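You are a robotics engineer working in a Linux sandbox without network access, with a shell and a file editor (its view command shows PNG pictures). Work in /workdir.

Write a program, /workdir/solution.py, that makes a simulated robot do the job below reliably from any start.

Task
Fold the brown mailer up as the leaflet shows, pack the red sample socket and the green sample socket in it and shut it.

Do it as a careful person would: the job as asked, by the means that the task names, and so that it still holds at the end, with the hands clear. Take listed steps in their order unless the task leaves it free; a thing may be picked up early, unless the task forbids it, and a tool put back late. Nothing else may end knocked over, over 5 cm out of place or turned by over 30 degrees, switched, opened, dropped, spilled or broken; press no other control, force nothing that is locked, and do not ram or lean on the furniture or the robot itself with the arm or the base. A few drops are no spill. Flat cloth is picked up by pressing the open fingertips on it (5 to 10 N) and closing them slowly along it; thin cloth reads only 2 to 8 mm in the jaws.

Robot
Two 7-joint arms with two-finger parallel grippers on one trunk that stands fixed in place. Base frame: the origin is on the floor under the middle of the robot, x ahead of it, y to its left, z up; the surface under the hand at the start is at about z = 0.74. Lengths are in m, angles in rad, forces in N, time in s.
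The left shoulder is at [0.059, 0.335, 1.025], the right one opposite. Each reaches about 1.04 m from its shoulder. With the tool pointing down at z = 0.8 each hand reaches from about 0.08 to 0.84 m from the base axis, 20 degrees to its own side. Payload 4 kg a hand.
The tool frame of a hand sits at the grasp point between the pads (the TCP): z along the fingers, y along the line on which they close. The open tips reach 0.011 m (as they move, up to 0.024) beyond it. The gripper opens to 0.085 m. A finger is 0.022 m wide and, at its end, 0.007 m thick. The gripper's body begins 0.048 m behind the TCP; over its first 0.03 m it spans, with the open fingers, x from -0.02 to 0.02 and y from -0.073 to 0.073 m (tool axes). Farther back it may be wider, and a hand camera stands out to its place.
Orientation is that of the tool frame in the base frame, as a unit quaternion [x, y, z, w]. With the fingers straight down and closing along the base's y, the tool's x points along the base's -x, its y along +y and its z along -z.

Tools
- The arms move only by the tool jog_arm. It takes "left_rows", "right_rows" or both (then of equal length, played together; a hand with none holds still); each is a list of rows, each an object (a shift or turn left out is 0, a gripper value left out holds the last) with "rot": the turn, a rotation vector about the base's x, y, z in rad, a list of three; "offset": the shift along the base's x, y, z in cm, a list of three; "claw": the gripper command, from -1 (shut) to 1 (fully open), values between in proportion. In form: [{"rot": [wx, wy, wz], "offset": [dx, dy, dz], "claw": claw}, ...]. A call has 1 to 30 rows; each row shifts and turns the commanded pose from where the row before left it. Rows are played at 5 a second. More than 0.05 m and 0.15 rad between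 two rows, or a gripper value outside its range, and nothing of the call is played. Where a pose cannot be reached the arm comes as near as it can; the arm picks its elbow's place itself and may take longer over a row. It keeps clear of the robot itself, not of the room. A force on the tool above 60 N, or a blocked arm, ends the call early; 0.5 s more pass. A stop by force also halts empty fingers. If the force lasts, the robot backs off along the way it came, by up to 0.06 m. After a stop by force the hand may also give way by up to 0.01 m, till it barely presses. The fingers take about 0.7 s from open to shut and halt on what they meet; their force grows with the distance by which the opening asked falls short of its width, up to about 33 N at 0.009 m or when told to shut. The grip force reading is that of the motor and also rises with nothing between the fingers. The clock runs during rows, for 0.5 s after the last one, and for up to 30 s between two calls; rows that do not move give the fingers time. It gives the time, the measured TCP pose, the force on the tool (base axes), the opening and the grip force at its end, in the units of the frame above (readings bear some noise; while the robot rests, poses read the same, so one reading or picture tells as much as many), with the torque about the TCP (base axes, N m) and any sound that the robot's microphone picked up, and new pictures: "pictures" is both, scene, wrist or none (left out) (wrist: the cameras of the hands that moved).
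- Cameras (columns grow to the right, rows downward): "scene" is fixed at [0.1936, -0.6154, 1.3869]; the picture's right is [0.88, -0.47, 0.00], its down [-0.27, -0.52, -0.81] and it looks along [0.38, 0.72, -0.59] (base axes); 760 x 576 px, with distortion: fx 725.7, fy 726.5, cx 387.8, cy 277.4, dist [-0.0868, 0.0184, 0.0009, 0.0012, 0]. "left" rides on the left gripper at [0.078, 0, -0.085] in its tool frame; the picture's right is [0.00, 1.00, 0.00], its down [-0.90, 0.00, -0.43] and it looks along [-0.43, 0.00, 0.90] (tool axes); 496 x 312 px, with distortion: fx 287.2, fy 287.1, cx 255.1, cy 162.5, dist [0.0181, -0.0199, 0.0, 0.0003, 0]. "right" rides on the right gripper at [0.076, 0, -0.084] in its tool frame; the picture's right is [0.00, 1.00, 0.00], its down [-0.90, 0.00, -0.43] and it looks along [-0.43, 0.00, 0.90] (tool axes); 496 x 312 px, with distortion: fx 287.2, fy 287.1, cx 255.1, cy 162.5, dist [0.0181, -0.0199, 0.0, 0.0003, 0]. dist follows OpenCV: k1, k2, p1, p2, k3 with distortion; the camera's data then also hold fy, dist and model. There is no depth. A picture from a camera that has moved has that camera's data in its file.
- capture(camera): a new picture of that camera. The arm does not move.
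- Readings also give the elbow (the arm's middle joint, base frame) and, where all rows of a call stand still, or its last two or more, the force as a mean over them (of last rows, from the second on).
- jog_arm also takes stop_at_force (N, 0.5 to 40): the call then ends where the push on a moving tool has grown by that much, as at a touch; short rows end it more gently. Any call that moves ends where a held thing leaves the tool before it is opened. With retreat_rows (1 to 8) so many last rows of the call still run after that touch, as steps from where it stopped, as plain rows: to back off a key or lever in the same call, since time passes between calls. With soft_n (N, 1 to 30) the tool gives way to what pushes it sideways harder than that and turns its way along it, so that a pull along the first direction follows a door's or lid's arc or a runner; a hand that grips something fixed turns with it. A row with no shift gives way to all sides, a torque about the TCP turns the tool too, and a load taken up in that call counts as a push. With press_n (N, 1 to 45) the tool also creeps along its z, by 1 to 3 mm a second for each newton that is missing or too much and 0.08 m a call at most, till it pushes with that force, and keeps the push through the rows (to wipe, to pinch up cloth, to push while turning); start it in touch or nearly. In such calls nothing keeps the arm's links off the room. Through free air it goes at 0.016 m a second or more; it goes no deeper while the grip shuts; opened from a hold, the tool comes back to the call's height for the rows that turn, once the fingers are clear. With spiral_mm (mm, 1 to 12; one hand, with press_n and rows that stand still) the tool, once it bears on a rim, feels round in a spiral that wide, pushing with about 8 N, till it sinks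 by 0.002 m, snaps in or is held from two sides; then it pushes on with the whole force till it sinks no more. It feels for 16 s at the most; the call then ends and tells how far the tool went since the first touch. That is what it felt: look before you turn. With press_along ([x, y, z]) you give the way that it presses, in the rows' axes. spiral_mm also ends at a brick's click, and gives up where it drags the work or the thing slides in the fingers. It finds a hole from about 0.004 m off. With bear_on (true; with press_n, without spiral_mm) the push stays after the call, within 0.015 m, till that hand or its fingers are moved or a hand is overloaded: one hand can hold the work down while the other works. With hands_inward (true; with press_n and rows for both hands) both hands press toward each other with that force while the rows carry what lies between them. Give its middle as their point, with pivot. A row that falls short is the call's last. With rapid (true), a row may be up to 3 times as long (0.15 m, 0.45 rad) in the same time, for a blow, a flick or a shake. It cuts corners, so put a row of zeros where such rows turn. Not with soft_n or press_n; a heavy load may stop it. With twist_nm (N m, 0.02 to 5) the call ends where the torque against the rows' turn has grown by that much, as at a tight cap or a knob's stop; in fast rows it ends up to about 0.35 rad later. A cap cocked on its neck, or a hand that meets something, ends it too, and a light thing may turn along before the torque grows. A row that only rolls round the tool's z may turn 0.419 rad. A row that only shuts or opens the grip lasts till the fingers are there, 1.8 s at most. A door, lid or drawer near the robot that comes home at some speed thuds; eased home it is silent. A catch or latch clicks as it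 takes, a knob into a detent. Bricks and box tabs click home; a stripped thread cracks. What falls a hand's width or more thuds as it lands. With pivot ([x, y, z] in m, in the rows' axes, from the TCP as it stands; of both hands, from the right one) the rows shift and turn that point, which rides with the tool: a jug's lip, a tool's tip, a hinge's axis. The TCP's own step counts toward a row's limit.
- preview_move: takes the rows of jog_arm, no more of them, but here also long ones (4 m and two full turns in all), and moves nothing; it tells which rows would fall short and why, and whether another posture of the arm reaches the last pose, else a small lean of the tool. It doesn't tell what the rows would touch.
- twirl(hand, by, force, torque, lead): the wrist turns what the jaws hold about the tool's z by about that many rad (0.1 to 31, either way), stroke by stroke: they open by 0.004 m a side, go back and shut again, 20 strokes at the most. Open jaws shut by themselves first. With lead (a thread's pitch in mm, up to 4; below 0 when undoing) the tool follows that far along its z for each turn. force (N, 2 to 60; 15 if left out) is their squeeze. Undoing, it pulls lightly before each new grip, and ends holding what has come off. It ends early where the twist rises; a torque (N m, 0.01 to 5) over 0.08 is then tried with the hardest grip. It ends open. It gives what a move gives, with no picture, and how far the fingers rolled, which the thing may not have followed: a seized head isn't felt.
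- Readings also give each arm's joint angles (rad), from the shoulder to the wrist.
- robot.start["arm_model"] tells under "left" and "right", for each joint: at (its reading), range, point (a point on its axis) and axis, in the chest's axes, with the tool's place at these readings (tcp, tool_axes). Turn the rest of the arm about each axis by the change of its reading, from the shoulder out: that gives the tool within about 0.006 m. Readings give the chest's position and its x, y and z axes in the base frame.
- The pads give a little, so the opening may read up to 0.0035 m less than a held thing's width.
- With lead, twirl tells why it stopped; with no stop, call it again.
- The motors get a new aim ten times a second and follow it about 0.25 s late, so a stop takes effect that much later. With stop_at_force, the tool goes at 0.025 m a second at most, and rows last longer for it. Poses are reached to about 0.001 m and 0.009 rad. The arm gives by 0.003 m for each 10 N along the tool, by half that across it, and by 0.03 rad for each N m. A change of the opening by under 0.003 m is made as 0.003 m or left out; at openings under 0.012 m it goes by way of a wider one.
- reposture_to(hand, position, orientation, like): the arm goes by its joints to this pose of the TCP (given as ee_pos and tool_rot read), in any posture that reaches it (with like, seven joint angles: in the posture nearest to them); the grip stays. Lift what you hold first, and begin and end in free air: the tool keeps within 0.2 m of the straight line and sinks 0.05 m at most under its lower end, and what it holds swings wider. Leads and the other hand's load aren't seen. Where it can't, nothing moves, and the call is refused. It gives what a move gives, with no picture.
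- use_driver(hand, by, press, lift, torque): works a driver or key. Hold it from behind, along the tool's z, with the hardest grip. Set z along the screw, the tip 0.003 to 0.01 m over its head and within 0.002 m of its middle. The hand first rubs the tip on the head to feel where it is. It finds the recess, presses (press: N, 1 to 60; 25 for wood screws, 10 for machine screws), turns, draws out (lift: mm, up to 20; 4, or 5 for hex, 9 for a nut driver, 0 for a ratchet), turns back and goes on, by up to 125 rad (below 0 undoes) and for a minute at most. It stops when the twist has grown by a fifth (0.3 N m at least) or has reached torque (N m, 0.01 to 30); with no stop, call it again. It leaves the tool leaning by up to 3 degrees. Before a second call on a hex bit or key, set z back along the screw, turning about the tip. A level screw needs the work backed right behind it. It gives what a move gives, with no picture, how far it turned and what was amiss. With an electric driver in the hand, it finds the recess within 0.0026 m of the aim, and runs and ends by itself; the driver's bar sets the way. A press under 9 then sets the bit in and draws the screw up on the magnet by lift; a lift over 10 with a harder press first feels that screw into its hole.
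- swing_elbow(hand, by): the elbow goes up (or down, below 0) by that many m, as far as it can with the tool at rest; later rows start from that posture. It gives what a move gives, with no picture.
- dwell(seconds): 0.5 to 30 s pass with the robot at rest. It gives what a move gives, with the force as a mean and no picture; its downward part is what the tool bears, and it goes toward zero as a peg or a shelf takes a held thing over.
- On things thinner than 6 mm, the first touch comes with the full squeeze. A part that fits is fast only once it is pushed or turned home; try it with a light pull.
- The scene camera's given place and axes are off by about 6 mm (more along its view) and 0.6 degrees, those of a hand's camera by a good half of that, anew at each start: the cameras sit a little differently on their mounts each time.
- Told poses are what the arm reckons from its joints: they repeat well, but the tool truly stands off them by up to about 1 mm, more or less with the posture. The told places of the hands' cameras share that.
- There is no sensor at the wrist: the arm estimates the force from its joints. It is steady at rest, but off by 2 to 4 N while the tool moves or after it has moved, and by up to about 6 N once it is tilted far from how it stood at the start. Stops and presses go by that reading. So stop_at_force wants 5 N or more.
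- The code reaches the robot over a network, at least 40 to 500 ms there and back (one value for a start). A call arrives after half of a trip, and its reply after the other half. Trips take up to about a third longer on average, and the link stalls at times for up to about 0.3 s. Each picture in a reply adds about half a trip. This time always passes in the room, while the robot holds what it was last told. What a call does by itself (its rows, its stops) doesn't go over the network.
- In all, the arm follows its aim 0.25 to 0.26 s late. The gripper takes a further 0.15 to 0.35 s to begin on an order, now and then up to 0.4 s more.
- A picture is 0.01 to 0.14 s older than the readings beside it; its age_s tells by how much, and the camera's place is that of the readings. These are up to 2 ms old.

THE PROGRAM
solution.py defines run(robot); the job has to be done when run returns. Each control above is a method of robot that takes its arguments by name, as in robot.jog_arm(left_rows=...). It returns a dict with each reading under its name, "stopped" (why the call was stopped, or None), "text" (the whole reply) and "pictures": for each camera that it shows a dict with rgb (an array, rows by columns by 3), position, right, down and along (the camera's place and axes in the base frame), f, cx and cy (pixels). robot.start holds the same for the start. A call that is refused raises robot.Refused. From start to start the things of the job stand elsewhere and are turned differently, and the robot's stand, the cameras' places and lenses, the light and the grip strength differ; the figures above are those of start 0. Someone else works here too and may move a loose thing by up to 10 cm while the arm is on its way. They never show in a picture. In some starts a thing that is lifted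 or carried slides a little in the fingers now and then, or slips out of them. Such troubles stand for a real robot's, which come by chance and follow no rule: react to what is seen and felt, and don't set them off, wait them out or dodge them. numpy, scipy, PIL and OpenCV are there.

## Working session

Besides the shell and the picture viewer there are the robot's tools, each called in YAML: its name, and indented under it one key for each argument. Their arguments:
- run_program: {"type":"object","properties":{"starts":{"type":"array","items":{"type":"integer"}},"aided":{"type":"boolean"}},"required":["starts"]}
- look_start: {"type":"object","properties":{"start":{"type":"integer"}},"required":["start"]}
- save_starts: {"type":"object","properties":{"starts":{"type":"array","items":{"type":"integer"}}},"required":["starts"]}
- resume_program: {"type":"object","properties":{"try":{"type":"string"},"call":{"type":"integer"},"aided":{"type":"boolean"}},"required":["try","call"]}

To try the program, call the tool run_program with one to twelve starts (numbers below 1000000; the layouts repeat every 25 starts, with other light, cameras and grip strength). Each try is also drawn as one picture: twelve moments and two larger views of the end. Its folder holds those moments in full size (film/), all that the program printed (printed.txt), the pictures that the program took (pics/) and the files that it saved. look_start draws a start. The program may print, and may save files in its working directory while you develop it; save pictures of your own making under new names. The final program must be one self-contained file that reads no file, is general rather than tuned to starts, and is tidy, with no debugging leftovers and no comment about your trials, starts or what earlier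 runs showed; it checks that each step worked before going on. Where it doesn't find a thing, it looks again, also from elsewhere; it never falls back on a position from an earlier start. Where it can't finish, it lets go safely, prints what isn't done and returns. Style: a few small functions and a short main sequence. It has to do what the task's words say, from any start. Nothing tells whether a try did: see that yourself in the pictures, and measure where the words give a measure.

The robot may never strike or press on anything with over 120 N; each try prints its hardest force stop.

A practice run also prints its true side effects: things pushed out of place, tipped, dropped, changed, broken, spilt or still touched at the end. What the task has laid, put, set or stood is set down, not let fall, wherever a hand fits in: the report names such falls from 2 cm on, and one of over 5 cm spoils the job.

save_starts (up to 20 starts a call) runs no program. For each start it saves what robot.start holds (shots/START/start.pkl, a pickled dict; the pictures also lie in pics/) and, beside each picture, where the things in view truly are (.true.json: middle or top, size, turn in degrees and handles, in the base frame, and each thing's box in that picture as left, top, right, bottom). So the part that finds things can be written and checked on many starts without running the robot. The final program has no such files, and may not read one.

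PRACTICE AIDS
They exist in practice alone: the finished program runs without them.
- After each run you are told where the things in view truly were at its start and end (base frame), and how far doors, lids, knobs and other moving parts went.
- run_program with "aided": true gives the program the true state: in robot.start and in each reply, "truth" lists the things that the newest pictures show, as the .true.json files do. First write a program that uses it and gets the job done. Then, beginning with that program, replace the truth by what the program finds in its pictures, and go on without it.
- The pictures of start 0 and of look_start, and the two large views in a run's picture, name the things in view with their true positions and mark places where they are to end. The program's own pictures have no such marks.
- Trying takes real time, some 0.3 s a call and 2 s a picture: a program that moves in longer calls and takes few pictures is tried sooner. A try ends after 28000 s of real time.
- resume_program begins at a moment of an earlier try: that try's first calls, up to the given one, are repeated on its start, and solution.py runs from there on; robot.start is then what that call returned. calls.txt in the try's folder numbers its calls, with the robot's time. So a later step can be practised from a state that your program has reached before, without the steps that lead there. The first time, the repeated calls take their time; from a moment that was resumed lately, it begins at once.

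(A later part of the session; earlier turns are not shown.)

```bash
cd /workdir; cat dev/core.py
```

```text
from contextlib import suppress

import cv2
import numpy as np
from scipy.ndimage import binary_fill_holes
from scipy.spatial.transform import Rotation

LEFT, RIGHT = 1, -1
NAME = {LEFT: "left", RIGHT: "right"}
FIELDS = ("x", "y", "z", "turn", "lean_x", "lean_y", "gap")
OPEN = 85.0
X, Y, Z = np.eye(3)
SHOULDER = np.array([59.0, 335.0, 1025.0])
POSTURE = np.array([-5, 24, -48, 84, 20, 70, 145])


class Failed(Exception):
    """A step did not work."""


def sin(degrees):
    return np.sin(np.radians(degrees))


def cos(degrees):
    return np.cos(np.radians(degrees))


def spin(degrees):
    return Rotation.from_euler("z", degrees, degrees=True)


def attitude(turn, lean_x, lean_y):
    """Fingers down, the camera's side turned from x, the wrist leaning toward x and y."""
    lean = Rotation.from_rotvec([-lean_y, lean_x, 0], degrees=True)
    return lean * spin(turn) * Rotation.from_quat([1, 0, 0, 0])


def finger_length(gap):
    """How far the fingertips stand beyond the TCP at this opening."""
    return np.sqrt(57.5 ** 2 - (gap / 2 - 5.5) ** 2) - 33


def at(x=None, y=None, z=None, turn=None, lean_x=None, lean_y=None, gap=None, step=42):
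    """A waypoint of the fingertips; what is left out stays. step is mm a row."""
    return np.array([x, y, z, turn, lean_x, lean_y, gap, step], float)


def against(point, normal, turn, lean_x, lean_y, gap=0, step=12):
    """The waypoint at which the fingertips' corner touches a face at this point."""
    axes = attitude(turn, lean_x, lean_y).as_matrix()[:, :2]
    facing = np.asarray(normal, float) @ axes
    tip = point + axes @ (np.clip(3 * facing, -1, 1) * [11, gap / 2 + 6.6])
    return at(*tip, turn, lean_x, lean_y, gap, step)


class Hands:
    """Moves both hands in the mailer's frame, with y counted toward each hand's own side."""

    def __init__(self, robot):
        self.robot = robot
        self.state = dict(robot.start)
        self.origin = np.array([400.0, 0.0, 740.0])
        self.yaw = 0.0
        self.heard = ""
        self.gap = {side: self.opening(side) for side in NAME}
        self.goal = {side: self.measured(side) for side in NAME}
        self.aim = dict(self.goal)
        self.heading = {side: -side * 180.0 for side in NAME}

    def measured(self, side):
        return (np.array(self.state[NAME[side] + "_ee_pos"]) * 1000,
                Rotation.from_quat(self.state[NAME[side] + "_tool_rot"]))

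    def opening(self, side):
        return self.state[NAME[side] + "_opening"] * 1000

    def force(self, side):
        return spin(-self.yaw).apply(self.state[NAME[side] + "_ft_force"]) * [1, side, 1]

    def local(self, point, side=LEFT):
        """A point of the base frame in the mailer's frame."""
        return spin(-self.yaw).apply(point - self.origin) * [1, side, 1]

    def span(self, side, x, y):
        """How far a place on the mailer lies from a shoulder, seen from above."""
        return np.linalg.norm((self.local(SHOULDER * [1, side, 1], side) - [x, y, 0])[:2])

    def to_base(self, side, pose):
        x, y, z, turn, lean_x, lean_y, gap = pose
        tool = spin(self.yaw) * attitude(side * turn, lean_x, side * lean_y)
        tip = self.origin + spin(self.yaw).apply([x, side * y, z])
        return tip - tool.apply([0, 0, finger_length(gap)]), tool

    def from_base(self, side, tcp, tool, gap):
        tip = self.local(tcp + tool.apply([0, 0, finger_length(gap)]), side)
        tool = spin(-self.yaw) * tool
        up = tool.apply([0, 0, -1])
        lean_x, lean_y = np.degrees(up[:2] / np.sinc(np.arccos(np.clip(up[2], -1, 1)) / np.pi))
        turn = (attitude(0, lean_x, lean_y).inv() * tool).as_rotvec(degrees=True)[2]
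        last = self.heading[side] - self.yaw
        turn = last + (-turn - last + 180) % 360 - 180
        return np.array([*tip, side * turn, lean_x, side * lean_y, gap])

    def tip(self, side):
        return self.from_base(side, *self.measured(side), self.opening(side))

    def within_reach(self, side, pose):
        """Leans the hand as far as it takes to keep the wrist at a distance that the arm can span."""
        pose = pose.copy()
        for _ in range(40):
            tcp, tool = self.to_base(side, pose)
            arm = tcp - tool.apply([0, 0, 310]) - SHOULDER * [1, side, 1]
            span = np.linalg.norm(arm)
            if 265 < span < 715:
                break
            outward = spin(-self.yaw).apply(arm)[:2] * [1, side] / np.linalg.norm(arm[:2])
            pose[4:6] += outward * np.sign(500 - span)
        return pose

    def rows(self, side, path):
        pose = self.from_base(side, *self.goal[side], self.gap[side])
        tcp, tool = self.aim[side]
        rows = []
        for waypoint in path:
            goal = self.within_reach(side, np.where(np.isnan(waypoint[:7]), pose, waypoint[:7]))
            change = goal - pose
            swing = np.linalg.norm(change[4:6]) + abs(change[3])
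            count = int(np.ceil(max(np.linalg.norm(change[:3]) / waypoint[7], swing / 7.5, abs(change[6]) / 20, 1)))
            for i in range(1, count + 1):
                next_tcp, next_tool = self.to_base(side, pose + change * i / count)
                rows.append({"offset": list((next_tcp - tcp) / 10),
                             "rot": list((next_tool * tool.inv()).as_rotvec()),
                             "claw": float(np.clip((pose[6] + change[6] * i / count) / OPEN * 2 - 1, -1, 1))})
                tcp, tool = next_tcp, next_tool
            pose = goal
        self.aim[side] = self.goal[side] = tcp, tool
        self.gap[side] = pose[6]
        self.heading[side] = side * pose[3] + self.yaw
        return rows

    def note(self, reply):
        self.state.update(reply)
        self.heard += reply["text"]

    def move(self, paths, **options):
        """Plays each hand's waypoints together; tells whether a touch that was asked for ended the move."""
        rows = {side: self.rows(side, path) for side, path in paths.items()}
        count = max(map(len, rows.values()))
        for first in range(0, count, 30):
            batch = {NAME[side] + "_rows": (own + [{}] * count)[first:min(first + 30, count)]
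                     for side, own in rows.items()}
            self.note(self.robot.jog_arm(**batch, **options))
            stopped = self.state["stopped"]
            if stopped or "out of reach" in self.state["text"]:
                self.settle(*NAME)
                if stopped and "left the tool" in stopped:
                    return self.move({side: self.remainder(side, path) for side, path in paths.items()}, **options)
                if stopped and options:
                    return True
                raise Failed(stopped or "a hand cannot reach its place")
        for side in paths:
            if self.tip(side)[2] > 100 and np.linalg.norm(self.force(side)) < 7:
                self.aim[side] = self.measured(side)
        return False

    def remainder(self, side, path):
        """The waypoints that still lie ahead of a hand that was stopped on its way."""
        places = [self.tip(side)[:3]]
        for waypoint in path:
            places.append(np.where(np.isnan(waypoint[:3]), places[-1], waypoint[:3]))
        return path[np.argmin(np.linalg.norm(places[1:] - places[0], axis=1)):]

    def back_off(self):
        """Loosens the grip of the hands that are down at the work and draws them back along their fingers."""
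        self.settle(*NAME)
        low = [side for side in NAME if self.tip(side)[2] < 215]
        for side in low:
            self.grip(side, min(self.opening(side) + 16, OPEN))
        for side in low:
            tip = self.tip(side)
            back = attitude(*tip[3:6]).apply([0, 0, -1])
            with suppress(Failed):
                self.move({side: [at(*tip[:3] + 110 * back, step=20)]})
        self.ready()

    def grip(self, side, gap):
        """Opens or shuts the fingers where they are and tells their opening once they have stopped."""
        self.gap[side] = gap
        for _ in range(3):
            before = self.opening(side)
            self.note(self.robot.jog_arm(**{NAME[side] + "_rows": [{"claw": gap / OPEN * 2 - 1}]}))
            if self.state["stopped"]:
                self.settle(*NAME)
            if self.opening(side) > gap - 4 and (before < gap or self.opening(side) < before - 2):
                break
        return self.opening(side)

    def bear_down(self, side, force):
        """Deepens a hand's press until it bears on the work with this force."""
        for _ in range(3):
            missing = force - self.force(side)[2]
            if missing < 4:
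                return
            depth = self.from_base(side, *self.goal[side], self.gap[side])[2]
            self.move({side: [at(z=depth - min(missing / 1.7, 10), step=6)]})
        if self.force(side)[2] < force / 2:
            raise Failed("the hand found nothing to press on")

    def ready(self):
        """Brings an arm whose joints have wound up back to its usual posture, high above the work."""
        for side in sorted(NAME, key=lambda side: -side * self.aim[side][0][1]):
            usual = np.r_[POSTURE[:6], -25 - side * self.heading[side]]
            if np.abs(np.degrees(self.state[NAME[side] + "_joint angles"]) - usual).max() > 50:
                with suppress(Failed):
                    self.move({side: [at(z=340)]})
                self.note(self.robot.reposture_to(hand=NAME[side], position=[0.45, side * 0.24, 1.11],
                                                  orientation=[0, 1, 0, 0], like=list(np.radians(POSTURE))))
                self.heading[side] = -side * 180.0
                self.settle(side)

    def settle(self, *sides):
        """Takes the measured pose of hands that are free as their aim."""
        for side in sides:
            self.aim[side] = self.goal[side] = self.measured(side)

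    def wait(self, seconds):
        self.note(self.robot.dwell(seconds=seconds))
```

```bash
cd /workdir; cat dev/steps.py
```

```text
# ---------------------------------------------------------------- folding


HALF_X, HALF_Y = 54.0, 93.3


class Crease:
    """A panel that points along `flat` from a point on its crease and folds toward `toward`."""

    def __init__(self, point, flat, toward):
        self.point, self.flat, self.toward = np.array(point, float), flat, toward

    def along(self, angle):
        return self.flat * cos(angle) + self.toward * sin(angle)

    def face(self, angle, reach, turn, lean_x, lean_y, step=14):
        """The fingertips against the panel's outside."""
        normal = self.along(angle - 90)
        return against(self.point + reach * self.along(angle) + 1.5 * normal, normal, turn, lean_x, lean_y, 0, step)

    def edge(self, angle, reach, squeeze, turn, under=2.0, lean_y=0, step=14):
        """The fingers' side against the panel's cut edge, their tips by `under` below it."""
        corner = self.point + reach * self.along(angle) - squeeze * self.along(angle / 2) - under * Z
        return against(corner, self.flat, turn, 0, lean_y, step=step)


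def between(angle, table):
    """Reads the rows {angle: values} of a table at any angle."""
    return [np.interp(angle, list(table), column) for column in zip(*table.values())]


def hold(hands, side, x, y, turn, lean_x, lean_y, gap=0, force=30, aside=0):
    """Sets the fingertips on the flat card and presses on it. They come down `aside` from there along x."""
    x, y, z = against(np.array([x, y, 3.0]), Z, turn, lean_x, lean_y, gap)[:3]
    hands.move({side: [at(turn=turn, lean_x=lean_x, lean_y=lean_y, gap=gap), at(x + aside, y, z + 120)]})
    hands.move({side: [at(z=z + 45), at(x, z=z + 8, step=20), at(z=z - 0.45 * force, step=8)]})
    hands.bear_down(side, force)


LIFT_OFF = [at(z=18, step=10), at(z=120)]
LEAVE_FLOOR = [at(z=14, step=10), at(-30, z=48, step=20), at(z=120)]


def above(waypoint):
    return [at(None, None, None, *waypoint[3:7]), at(*waypoint[:2], 150), at(z=waypoint[2] + 10)]


def pry_up(hands, side, crease, reach, angle, turn, squeeze):
    """Drags a flat panel up by its cut edge and lets it spring back to a slant."""
    hands.move({side: [at(z=-6, step=6), at(*crease.edge(0, reach, squeeze, turn)[:2], -6, step=5)]})
    hands.move({side: [crease.edge(a, reach, squeeze, turn, step=step)
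                       for a, step in ((3, 2), (8, 4), (angle / 2, 7), (angle, 9))]})
    hands.move({side: [crease.edge(angle * 0.6, reach, -3, turn), crease.edge(angle * 0.25, reach, -10, turn),
                       crease.edge(0, reach, -10, turn, under=0)]})


def nudge(hands, side, by):
    """Drags the flat mailer straight away from the robot."""
    hold(hands, side, 0, 0, 0, 0, 0, OPEN, 15)
    hands.origin[0] += by + 3
    hands.move({side: [at(0, 0, step=8)]})
    hands.move({side: LIFT_OFF})


def fold_front_wall(hands, side, angle, harder):
    """Drags the front wall up from the angle it has and presses it far over the floor, so that it springs back to upright."""
    wall = Crease((-HALF_X, 25, 1.5), -X, Z)
    drag = {12: (2, 13, 0), 16: (7, 15, 0), 30: (6, 20, 5), 50: (3, 20, 10), 85: (1, 14, 10)}

    def edge(angle):
        squeeze, under, lean_y = between(angle, drag)
        return wall.edge(angle, 69, squeeze, -180, under, lean_y, step=8)

    hold(hands, -side, 28, 25, 0, 22, 22, force=37)
    hands.move({side: above(wall.edge(0, 74, 0, -180))})
    if angle < 12:
        pry_up(hands, side, wall, 69, 42, -180, 15 + harder)
    hands.move({side: [edge(a) for a in (12, 16, 23, 30, 40, 50, 65, 85)]})
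    over = [wall.face(a, reach, -180, 0, 10) for a, reach in ((90, 57), (115, 59), (128, 63), (140, 68))]
    hands.move({side: over[1:] + [at(0, z=37 - harder * (angle > 70), step=6)]})
    hands.wait(5)
    hands.move({side: over[::-1] + [at(-90, z=58), at(z=120)]})
    hands.move({-side: LIFT_OFF})


def raise_back_wall(hands, side, harder):
    """Drags the back wall and the lid up by the root of a wing."""
    wall = Crease((HALF_X, 106, 1.5), X, Z)
    drag = {0: (6, 3, 0), 8: (6, 8, 0), 25: (4, 9, 15), 45: (2, 11, 28), 65: (0, 16, 30), 95: (0, 20, 30)}

    def edge(angle, slack=0):
        squeeze, under, lean_y = between(angle, drag)
        return wall.edge(angle, 160, squeeze - slack, -160, under, lean_y)

    hands.move({side: above(wall.edge(0, 169, 0, -160))})
    hold(hands, -side, -10, -10, -180, -10, 0, OPEN, 35)
    pry_up(hands, side, wall, 160, 30, -160, 10 + harder)
    hands.move({side: [edge(a) for a in (0, 3, 8, 16, 25, 35, 45, 55, 70, 83, 95)]})
    hands.wait(2)
    hands.move({side: [edge(70), edge(55), edge(40, 10), at(y=180, z=230)]})
    hands.move({-side: LIFT_OFF})


def crease_back_wall(hands, side, harder):
    """Swings the lid over, slides down it and presses the back wall far over the floor."""
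    wall = Crease((HALF_X, 10, 1.5), X, Z)
    swing = [wall.face(a, 218, -160, 0, 10, step=25) for a in (105, 120, 135, 147)]
    slide = [wall.face(a, reach, -160, 5, 10, step=20) for a, reach in ((145, 140), (140, 66))]
    hands.move({side: [at(250, 130, 230, -160, 0, 10, 0), at(y=10)]})
    hold(hands, -side, 0, 200, -170, 0, 14)
    hands.move({side: [wall.edge(a, 236, 0, -160, 20, 10) for a in (42, 55, 70, 90)] + swing + slide})
    hands.move({side: [wall.face(156 + harder, 66, -160, 5, 10, step=6)]})
    hands.wait(6)
    hands.move({side: (swing + slide)[::-1] + [wall.face(a, 218, -160, 0, 10, step=25) for a in (92, 75)] + [at(130, 200, 240)]})
    hands.move({-side: LIFT_OFF})


def hold_floor(hands, side):
    """Presses on the floor between the raised walls, which the hand's sides keep from falling inward."""
    hold(hands, side, -6, 46, 90, 0, 11, aside=-24)


def fold_ears(hands, side):
    back, front = Crease((58, 90, 0), Y, -X), Crease((-55, 90, 0), Y, X)
    rear = {0: (49, -8, 47), 55: (46, -12, 46), 100: (16, -10, 38), 145: (14, -16, 35)}
    fore = {0: (38, 5, 10), 55: (38, 5, 30), 100: (14, 6, 38), 145: (11, 8, 38)}

    def push(ear, angle, table):
        height, lean_x, lean_y = between(angle, table)
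        return ear.face(angle, 41, -180, lean_x, lean_y) + np.r_[0, 0, height, np.zeros(5)]

    hands.move({side: [at(-5, 210, 200, -180, 0, 20, 0), at(88, 185, 150, -180, 3, 47)]})
    hold_floor(hands, -side)
    hands.move({side: [at(z=90), at(88, 133, 50), at(48, 133, 49, lean_x=-8, step=10)]})
    hands.move({side: [push(back, a, rear) for a in np.linspace(45, 146, 8)]})
    hands.wait(5)
    hands.move({side: [push(back, a, rear) for a in (120, 95, 70)] + [at(y=165, z=40)]})
    hands.move({side: [at(-88, 165, 40, lean_x=5, lean_y=10), at(-88, 124, 38)]})
    hands.move({side: [push(front, a, fore) for a in np.linspace(0, 146, 10)]})
    hands.wait(5)
    hands.move({side: [push(front, a, fore) for a in (120, 95, 70)] + [at(y=150, z=40), at(-5, 210, 150)]})
    hands.move({-side: LEAVE_FLOOR})


def finger(which, y, z, lean_y, gap, step=12, x=-19):
    """The waypoint that puts the gripping edge of the outer (1) or inner (-1) fingertip at y, z across a side wall."""
    return at(x, y - which * gap / 2 * cos(lean_y), z + which * gap / 2 * sin(lean_y), -180, 0, lean_y, gap, step)


def raise_side_wall(hands, side, harder):
    """Drags the side flap up by its cut edge, first its end alone, and lets it spring back to a slant."""
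    def edge(hinge, angle, squeeze, under, lean_y=6, step=14):
        reach = 236.5 - hinge - squeeze
        y, z = hinge + reach * cos(angle) - under * sin(lean_y), 1.5 + reach * sin(angle) - under * cos(lean_y)
        return finger(1, y, z, lean_y, OPEN, step, -3)

    hands.move({side: above(edge(168, 0, -9, 0))})
    hold_floor(hands, -side)
    hands.move({side: [edge(168, 0, -9, 6.5, step=6), edge(168, 0, 5 + harder, 6.5, step=5)]})
    hands.move({side: [edge(168, a, 6 + harder, 2, step=step) for a, step in ((6, 2), (20, 4), (42, 6))]})
    hands.move({side: [edge(168, 25, -4, 2), edge(168, 10, -10, 2), edge(168, 0, -10, 0)]})
    hands.move({side: [edge(HALF_Y, 0, 4, 1, 6, 5)]})
    hands.move({side: [edge(HALF_Y, 10, 5, 14, 10, 5), edge(HALF_Y, 22, 4, 20, 22, 8), edge(HALF_Y, 35, 3, 22, 35)]
                + [edge(HALF_Y, a, 2, 22, 40) for a in (50, 65, 80)]})
    hands.wait(2)
    hands.move({side: [edge(HALF_Y, 65, 0, 22, 40), edge(HALF_Y, 50, 0, 22, 40), edge(HALF_Y, 35, -15, 10, 35), at(y=200, z=165)]})
    hands.move({-side: LEAVE_FLOOR})


def roll_side_wall(hands, side, angles):
    """One finger rolls the inner wall over while the other keeps the outer wall upright."""
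    outer, top, inner = np.cumsum([angles[name, side] for name in ("outer", "top", "inner")])
    y, z = [69, 7, 67] @ np.array([(cos(a), sin(a)) for a in (outer, top, inner)]) + [HALF_Y, 0]
    if inner > 120:
        hands.move({side: [finger(1, 200, 130, 40, 70, 40), finger(1, 200, 30, 40, 70, 30), finger(1, 135, 42, 40, 70, 10),
                           finger(1, 100, 48, 40, 64, 8), finger(1, 97, 44, 30, 58, 8)]})
    else:
        hands.move({side: [finger(-1, y + 25, 165, 25, 10, 40), finger(-1, y + 25, z - 20, 25, 10, 30),
                           finger(-1, y - 10, z - 15, 30, 15, 20), finger(-1, min(y - 10, 150), 105, 40, 40, 20), finger(-1, 95, 112, 40, 64, 20)]})
        hands.move({side: [finger(-1, 68, 106, 40, 64, 8), finger(-1, 49, 89, 40, 64, 8), finger(1, 97, 44, 30, 58, 8)]})
    hands.wait(2)


def latch_side_wall(hands, side):
    """Pinches the inner wall down over the ears, then presses on the wall's top to drive its tabs into their slots."""
    hands.move({side: [finger(1, *row, 8) for row in ((97, 44, 30, 58), (97, 40, 28, 44), (97, 35, 19, 37), (97, 24, 7, 34), (97, 17, 0, 33))]})
    hands.move({side: [finger(1, *row, 8) for row in ((96, 18, 0, 26), (96, 20, 0, 19), (95, 21, 0, 13), (93, 20, 0, 3))] + [at(), at()]})
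    hands.grip(side, max(28, hands.opening(side) + 12))
    hands.move({side: [at(z=45, step=10), at(z=100), at(y=89)]})
    hands.grip(side, 0)
    hands.move({side: [at(z=80)]})
    for x, depth in ((-15, 61), (-28, 57), (-10, 55)):
        if hands.heard.count("click") < 2:
            hands.move({side: [at(x), at(z=depth, step=4)]})
            hands.wait(1.5)
            hands.move({side: [at(z=80, step=10)]})
    hands.move({side: [at(z=120)]})


def lock_side_wall(hands, side, angles):
    hold_front(hands, -side, 52)
    roll_side_wall(hands, side, angles)
    latch_side_wall(hands, side)
    let_front_go(hands, -side)


# ---------------------------------------------------------------- shutting

LID = Crease((HALF_X, 0, 70.5), Z, -X)


def hold_front(hands, side, y=10):
    hands.move({side: [at(-64, 170, 150, 90, 0, 0, 0), at(z=105), at(y=y)]})
    hands.move({side: [at(-58, z=80, gap=28), at(-54.5, z=36, step=20)]})
    if not 1 < hands.grip(side, 0) < 6:
        raise Failed("the front wall is not in the fingers")
    hands.move({side: [at(z=33)]})


def let_front_go(hands, side):
    hands.move({side: [at(z=36)]})
    hands.grip(side, 28)
    hands.move({side: [at(-58, z=80), at(-64, z=100), at(y=170, gap=0)]})


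def best_place(hands, sockets):
    """The nearest place for the half-folded mailer where both arms can lean beside it and no socket is in the way."""
    start = np.array([hands.origin[0], hands.yaw])

    def blocked(x, yaw):
        offsets = np.abs(spin(-yaw).apply(np.array(sockets) - [x, *hands.origin[1:]]))[:, :2]
        return np.linalg.norm(np.maximum(offsets - [55, 240], 0), axis=1).min() < 52

    def cost(place):
        wrists = [(side, [place[0], *hands.origin[1:]] + spin(place[1]).apply([x, side * y, 285]))
                  for side in NAME for x, y in ((0, 370), (-63, 252))]
        cramped = sum(max(0, 300 - np.linalg.norm(wrist - SHOULDER * [1, side, 1])) for side, wrist in wrists)
        return cramped + 2 * max(0, abs(place[1] - hands.origin[1] / 15) - 8) + np.abs(place - start) @ [0.05, 0.2]

    places = [start + (x, yaw) for x in range(0, 141, 10) for yaw in range(-36, 37, 3)]
    places = [place for place in places if not any(blocked(*start + (place - start) * part) for part in (0.5, 0.75, 1))]
    x, yaw = min([start] + places, key=lambda place: cost(place) + 10 * np.any(place != start))
    return x, hands.origin[1], yaw


def slide_box(hands, side, x, y, yaw):
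    """Takes the mailer by its front wall and slides it to another place."""
    hold_front(hands, side)
    hands.move({side: [at(z=36)]})
    hands.origin[:2], hands.yaw = (x, y), yaw
    hands.move({side: [at(-54.5, 10, 36, 90, 0, 0, step=10)]})
    let_front_go(hands, side)


def fold_flap(hands, side):
    """Takes the tuck flap by its side and rolls it over, not too far: its spring is what keeps the lid shut."""
    flap = Crease((55.5, 0, 175.5), Z, -X)

    def grip(angle, y, gap, step=12):
        x, _, z = flap.point + 29 * flap.along(angle)
        return at(x, y, z, -90 - angle, 0, 90, gap, step)

    hold_front(hands, -side)
    hands.move({side: [grip(0, 160, 34, 40), grip(0, 52, 34, 25)]})
    hands.grip(side, 0)
    hands.move({side: [grip(a, 52, 0) for a in np.linspace(0, 96, 13)]})
    hands.move({side: [grip(a, 52, 0) for a in np.linspace(96, 48, 7)]})
    hands.grip(side, 30)
    hands.move({side: [at(y=170)]})
    let_front_go(hands, -side)


def fold_wing(hands, side):
    """Sweeps a wing round and pinches it against the lid, so that it springs back to a right angle."""
    def tip(x, y, gap, step=14):
        return at(x + gap / 2, y, 128, -90, 0, 68, gap, step)

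    hold_front(hands, -side)
    hands.move({side: [at(50, 190, 180, -90, 0, 68, 70), tip(75, 170, 70, 40), tip(75, 122, 70, 30)]})
    hands.move({side: [tip(60, 120, 70), tip(40, 110, 70), tip(24, 92, 70), tip(20, 74, 70), tip(20, 60, 60), tip(26, 48, 40)]})
    hands.move({side: [tip(40, 46, 18), tip(46, 46, 10)]})
    hands.wait(1)
    hands.move({side: [tip(30, 46, 40), tip(15, 60, 60), tip(10, 100, 70), at(y=170)]})
    let_front_go(hands, -side)


def lid_fork(angle, bend, reach, lean, gap=None):
    """One fingertip on the flap and one on the lid, with the lid and the flap bent so far."""
    flap = Crease(LID.point + 105 * LID.along(angle), Z, -X)
    front = flap.point + reach * flap.along(angle + bend) + 1.5 * flap.along(angle + bend - 90)
    across, normal = X * cos(lean) - Z * sin(lean), LID.along(angle - 90)
    gap = gap or (1.5 + (LID.point - front) @ normal) / (across @ normal)
    x, _, z = front + across * gap / 2
    return at(x, 10, z, -90, lean, 0, gap, 12)


def shut_lid(hands, side):
    """Bends the flap in with one finger while the other brings the lid down."""
    hands.move({side: [at(55, 170, 240, -90, 0, 0, 70)],
                -side: [at(-5, 190, 200, 90, 0, 28, 70), at(y=110, z=100), at(y=95, z=82), at(z=58, step=7)]})
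    hands.move({side: [at(y=10)] + [lid_fork(*row) for row in ((0, 46, 50, 0, 70), (0, 68, 50, 0, 70), (0, 90, 50, 0, 64), (3, 116, 49, 0))]})
    hands.move({side: [lid_fork(*row) for row in ((20, 116, 48, 0), (35, 117, 47, -5), (48, 117, 46, -10), (54, 117, 44, -15), (61, 116, 40, -15))]})
    hands.move({side: [lid_fork(68, 113, 32, -15)]})
    hands.move({side: [at(-40, z=86, lean_x=-3, gap=OPEN, step=6)]})
    hands.move({side: [at(-46, z=74, step=5), at(-48, z=62, step=4)]})
    hands.wait(5)
    hands.move({side: [at(z=80, step=6), at(z=140)]})
    hands.move({-side: [at(z=85, step=10), at(y=170, z=150)]})
```

```bash
cd /workdir; cat dev/main.py dev/pack.py; cat dev/mk.sh dev/sum.sh dev/seg.sh
```

```text
# ---------------------------------------------------------------- the job


def attempt(hands, eyes, step, expected, done=None):
    """Takes a step and looks at the result, up to four times. step is told how often it has been tried."""
    for tried in range(4):
        hands.ready()
        hands.heard = ""
        try:
            step(tried)
        except Failed as trouble:
            print("A step broke off:", trouble)
            hands.back_off()
        folded = eyes.check(expected)
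        if done() if done else folded:
            return
    raise Failed("four tries did not do it")


def farther_hand(hands, x, y):
    return max(NAME, key=lambda side: hands.span(side, x, y))


def find_things(hands, eyes):
    hands.ready()
    eyes.find_mailer()


def fold_front(hands, eyes):
    side = farther_hand(hands, -134, 25)
    too_near = 205 - hands.to_base(side, [-123, 25, 0, 0, 0, 0, 0])[0][0]
    if too_near > 5:
        attempt(hands, eyes, lambda tried: nudge(hands, -side, too_near), {})
    attempt(hands, eyes, lambda tried: fold_front_wall(hands, side, eyes.angles["front"], 2 * tried), {"front": 86},
            lambda: eyes.angles["front"] > 81)


def fold_back(hands, eyes):
    sockets = [eyes.find_socket(colour) for colour in COLOURS]

    def crowded(side):
        return any(np.linalg.norm(hands.local(socket, side)[:2] - [230, 106]) < 75 for socket in sockets)

    side = min(NAME, key=lambda side: (crowded(side), hands.span(side, 225, 106)))
    attempt(hands, eyes, lambda tried: raise_back_wall(hands, side, 2 * tried), {"back": 42})
    attempt(hands, eyes, lambda tried: crease_back_wall(hands, side, 3 * tried), {"back": 86},
            lambda: eyes.angles["back"] > 83)


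def fold_all_ears(hands, eyes):
    place = best_place(hands, [eyes.find_socket(colour) for colour in COLOURS])
    if place != (*hands.origin[:2], hands.yaw):
        attempt(hands, eyes, lambda tried: slide_box(hands, farther_hand(hands, -54, 10), *place), {})
    for side in NAME:
        attempt(hands, eyes, lambda tried: fold_ears(hands, side), {("front ear", side): 84, ("back ear", side): 84})


def fold_sides(hands, eyes):
    for side in (RIGHT, LEFT):
        attempt(hands, eyes, lambda tried: raise_side_wall(hands, side, 2 * tried), {("outer", side): 39})
    for side in NAME:
        upright = ["front", "back"] + [(name, side) for name in ("outer", "top", "inner", "front ear", "back ear")]
        attempt(hands, eyes, lambda tried: lock_side_wall(hands, side, eyes.angles), dict.fromkeys(upright, 88))


def pack_sockets(hands, eyes):
    slot = LEFT if hands.local(eyes.find_socket("red"))[1] > hands.local(eyes.find_socket("green"))[1] else RIGHT
    for colour, slot in zip(COLOURS, (slot, -slot)):
        attempt(hands, eyes, lambda tried: pack_socket(hands, eyes, colour, slot), {},
                lambda: np.all(np.abs(hands.local(eyes.find_socket(colour), slot)[:2] - [0, SLOT_Y]) < [22, 16]))


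def shut_mailer(hands, eyes):
    x, y, _ = hands.origin
    if abs(hands.yaw) > 8 or x < 410 or abs(y) > 100:
        place = max(x, 420), np.clip(y, -95, 95), 0
        attempt(hands, eyes, lambda tried: slide_box(hands, farther_hand(hands, -54, 10), *place), {})
    attempt(hands, eyes, lambda tried: fold_flap(hands, LEFT if hands.origin[1] < 0 else RIGHT), {"flap": 46})
    for side in NAME:
        attempt(hands, eyes, lambda tried: fold_wing(hands, side), {("wing", side): 95})
    shut_lid(hands, RIGHT)
    if not eyes.check({"lid": 91, "flap": 88}) or eyes.angles["lid"] < 84:
        raise Failed("the lid is not down")


STAGES = {"finding the mailer": find_things, "the front wall": fold_front, "the back wall": fold_back,
          "the ears": fold_all_ears, "the side walls": fold_sides, "packing the sockets": pack_sockets,
          "shutting the lid": shut_mailer}


# ---------------------------------------------------------------- packing

COLOURS = ("red", "green")
SLOT_Y = 36.0
GRIP_Z, HOVER_Z, CARRY_Z, LOOK_Z = 30.0, 72.0, 125.0, 200.0


def grip_pose(hands, side, socket, crosswise):
    """The way to take a socket, across its width or else its length, that keeps the hand's camera clear of the lid."""
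    x, y, _ = hands.local(np.r_[socket[:2], TABLE], side)
    turn = (side * (socket[2] - hands.yaw) + 90 * crosswise + 190) % 180 - 190

    def cost(pose):
        camera = pose[:2] + 105 * np.array([cos(pose[3]), sin(pose[3])])
        room = np.linalg.norm(np.maximum(np.abs(camera - [70, 0]) - [25, 142], 0))
        strain = np.linalg.norm(hands.within_reach(side, pose) - pose)
        return max(0, 55 - room) + strain + abs(pose[3] - hands.tip(side)[3]) / 15

    return min((np.r_[x, y, GRIP_Z + 8 * crosswise, t, 8 * cos(t), 8 * sin(t), 70] for t in (turn, turn + 180) if t < 135), key=cost)


def straddle_socket(hands, eyes, side, colour):
    """Comes down over a socket in stages and looks again at each, until it stands between the fingers.

    Tells whether it had to come crosswise, because something beside the socket was in the way."""
    pose, height, crosswise = np.r_[hands.local(eyes.find_socket(colour), side), -165, 0, 0, OPEN], LOOK_Z, False
    for _ in range(12):
        hands.move({side: [at(z=max(hands.tip(side)[2], height)), at(*pose[:2], height, *pose[3:]), at()]})
        socket = eyes.sight(side, colour)
        if socket is None and height == LOOK_Z:
            break
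        if socket is None:
            height = LOOK_Z
            continue
        aim, pose = pose, grip_pose(hands, side, socket, crosswise)
        if height == LOOK_Z or np.linalg.norm((pose - aim)[:4]) > 15:
            height = CARRY_Z
        elif height == CARRY_Z:
            height = HOVER_Z
        else:
            blocked = hands.move({side: [at(*pose[:2], HOVER_Z - 5, *pose[3:]), at(*pose), at()]}, stop_at_force=8)
            stayed = eyes.still_there(side, colour, socket)
            if stayed and not blocked:
                return crosswise
            height, crosswise = LOOK_Z, stayed != crosswise
    raise Failed(f"the fingers did not get round the {colour} socket")


def holding(hands, side):
    return 44 < hands.opening(side) < 60


def carry(hands, side, path, **options):
    """Moves a socket and makes sure that it is still in the fingers."""
    touched = hands.move({side: path}, **options)
    if not holding(hands, side):
        raise Failed("the socket is not in the fingers")
    return touched


def pack_socket(hands, eyes, colour, slot):
    """Sets a socket down in the box's left or right half, or beside the box to take it anew if it would not fit."""
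    side = LEFT if hands.local(eyes.find_socket(colour))[1] > 0 else RIGHT
    crosswise = straddle_socket(hands, eyes, side, colour)
    x, y, _, turn, lean_x, lean_y, _ = hands.tip(side)
    lean = max(lean_x * cos(turn) + lean_y * sin(turn), 4)
    beside = at(-5, 215, step=30)
    hands.grip(side, 36)
    try:
        carry(hands, side, [at(z=45, step=10), at(z=CARRY_Z, step=30)])
        if x > 50 or y > 85:
            carry(hands, side, [at(y=max(y, 215), step=30), beside])
        if not crosswise:
            carry(hands, side, [at(turn=-180, lean_x=-lean, lean_y=0), at(0, side * slot * SLOT_Y, step=30), at(z=110)])
        if crosswise or carry(hands, side, [at(z=GRIP_Z + 22)], stop_at_force=10):
            carry(hands, side, [at(z=CARRY_Z, step=20), beside])
    finally:
        if holding(hands, side):
            hands.move({side: [at(z=GRIP_Z - 12, step=4)]}, stop_at_force=8)
            hands.grip(side, hands.opening(side) + 10)
    hands.move({side: [at(z=CARRY_Z, step=20)]})
#!/bin/bash
# mk.sh 'statements' [RUN CALL] -> solution.py (development build); RUN CALL restores the state saved at that call
cd /workdir
R=""
if [ -n "$2" ]; then R=$(python3 -c "
import pickle
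d=[d for d in pickle.load(open('runs/$2/data.pkl','rb')) if d['call']<=$3][-1]; s=d['state']
print('restore(h,e,',([float(v) for v in s[0]],float(s[1]),{k:float(v) for k,v in s[2].items()},{k:v.tolist() for k,v in s[3].items()},{k:float(v) for k,v in s[4].items()}),',$3)')"); fi
{ cat dev/core.py dev/eyes.py dev/steps.py dev/pack.py dev/main.py dev/dbg.py dev/dev.py dev/e.py; cat <<F
def stages(h,e,a=0,b=9):
    for f in list(STAGES.values())[a:b]: f(h,e)
def run(robot):
    h=Hands(Spy(robot)); e=Eyes(h)
    $R
    try: exec('''$1''',dict(globals(),h=h,e=e)); say('DONE t=%.0f'%h.state['clock'])
    except (Failed,robot.Refused) as x: say('FAILED',x)
    except Exception:
        import traceback; say('FAILED',traceback.format_exc())
    finally: pickle.dump(DATA,open('data.pkl','wb'))
F
} > solution.py
python3 -m py_compile solution.py
#!/bin/bash
# summary of all starts of a run: sum.sh [run] [pattern]
n=$(ls -d /workdir/runs/* | tail -1 | sed 's/.*runs\///; s/_.*//'); n=${1:-$n}
for d in /workdir/runs/${n}_*; do echo "== $(basename $d)"; grep -E "${2:-^(LOOK|STOPPED|FAILED|DONE|SIGHT|NOTE)|out of reach|stopped|heard}" $d/log.txt | sed 's/approached as far as the arm can//; s/^LOOK //' | cut -c1-${3:-200}; done
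#!/bin/bash
# seg.sh RUN_startS FROM TO [width]: log lines of calls FROM..TO
awk -v a=$2 -v b=$3 '/^#[0-9]+/{n=substr($1,2)+0} /^LOOK #/{n=substr($2,2)+0} n>=a && n<=b' /workdir/runs/$1/log.txt | grep -v '^  ' | sed 's/ t=[0-9]*//; s/ M(-\?[0-2],-\?[0-2],[12]|-\?[01],0)//; s/the force on the tool passed its limit at//; s/(the readings are.*//; s/(the held thing.*//' | cut -c1-${4:-170}
```

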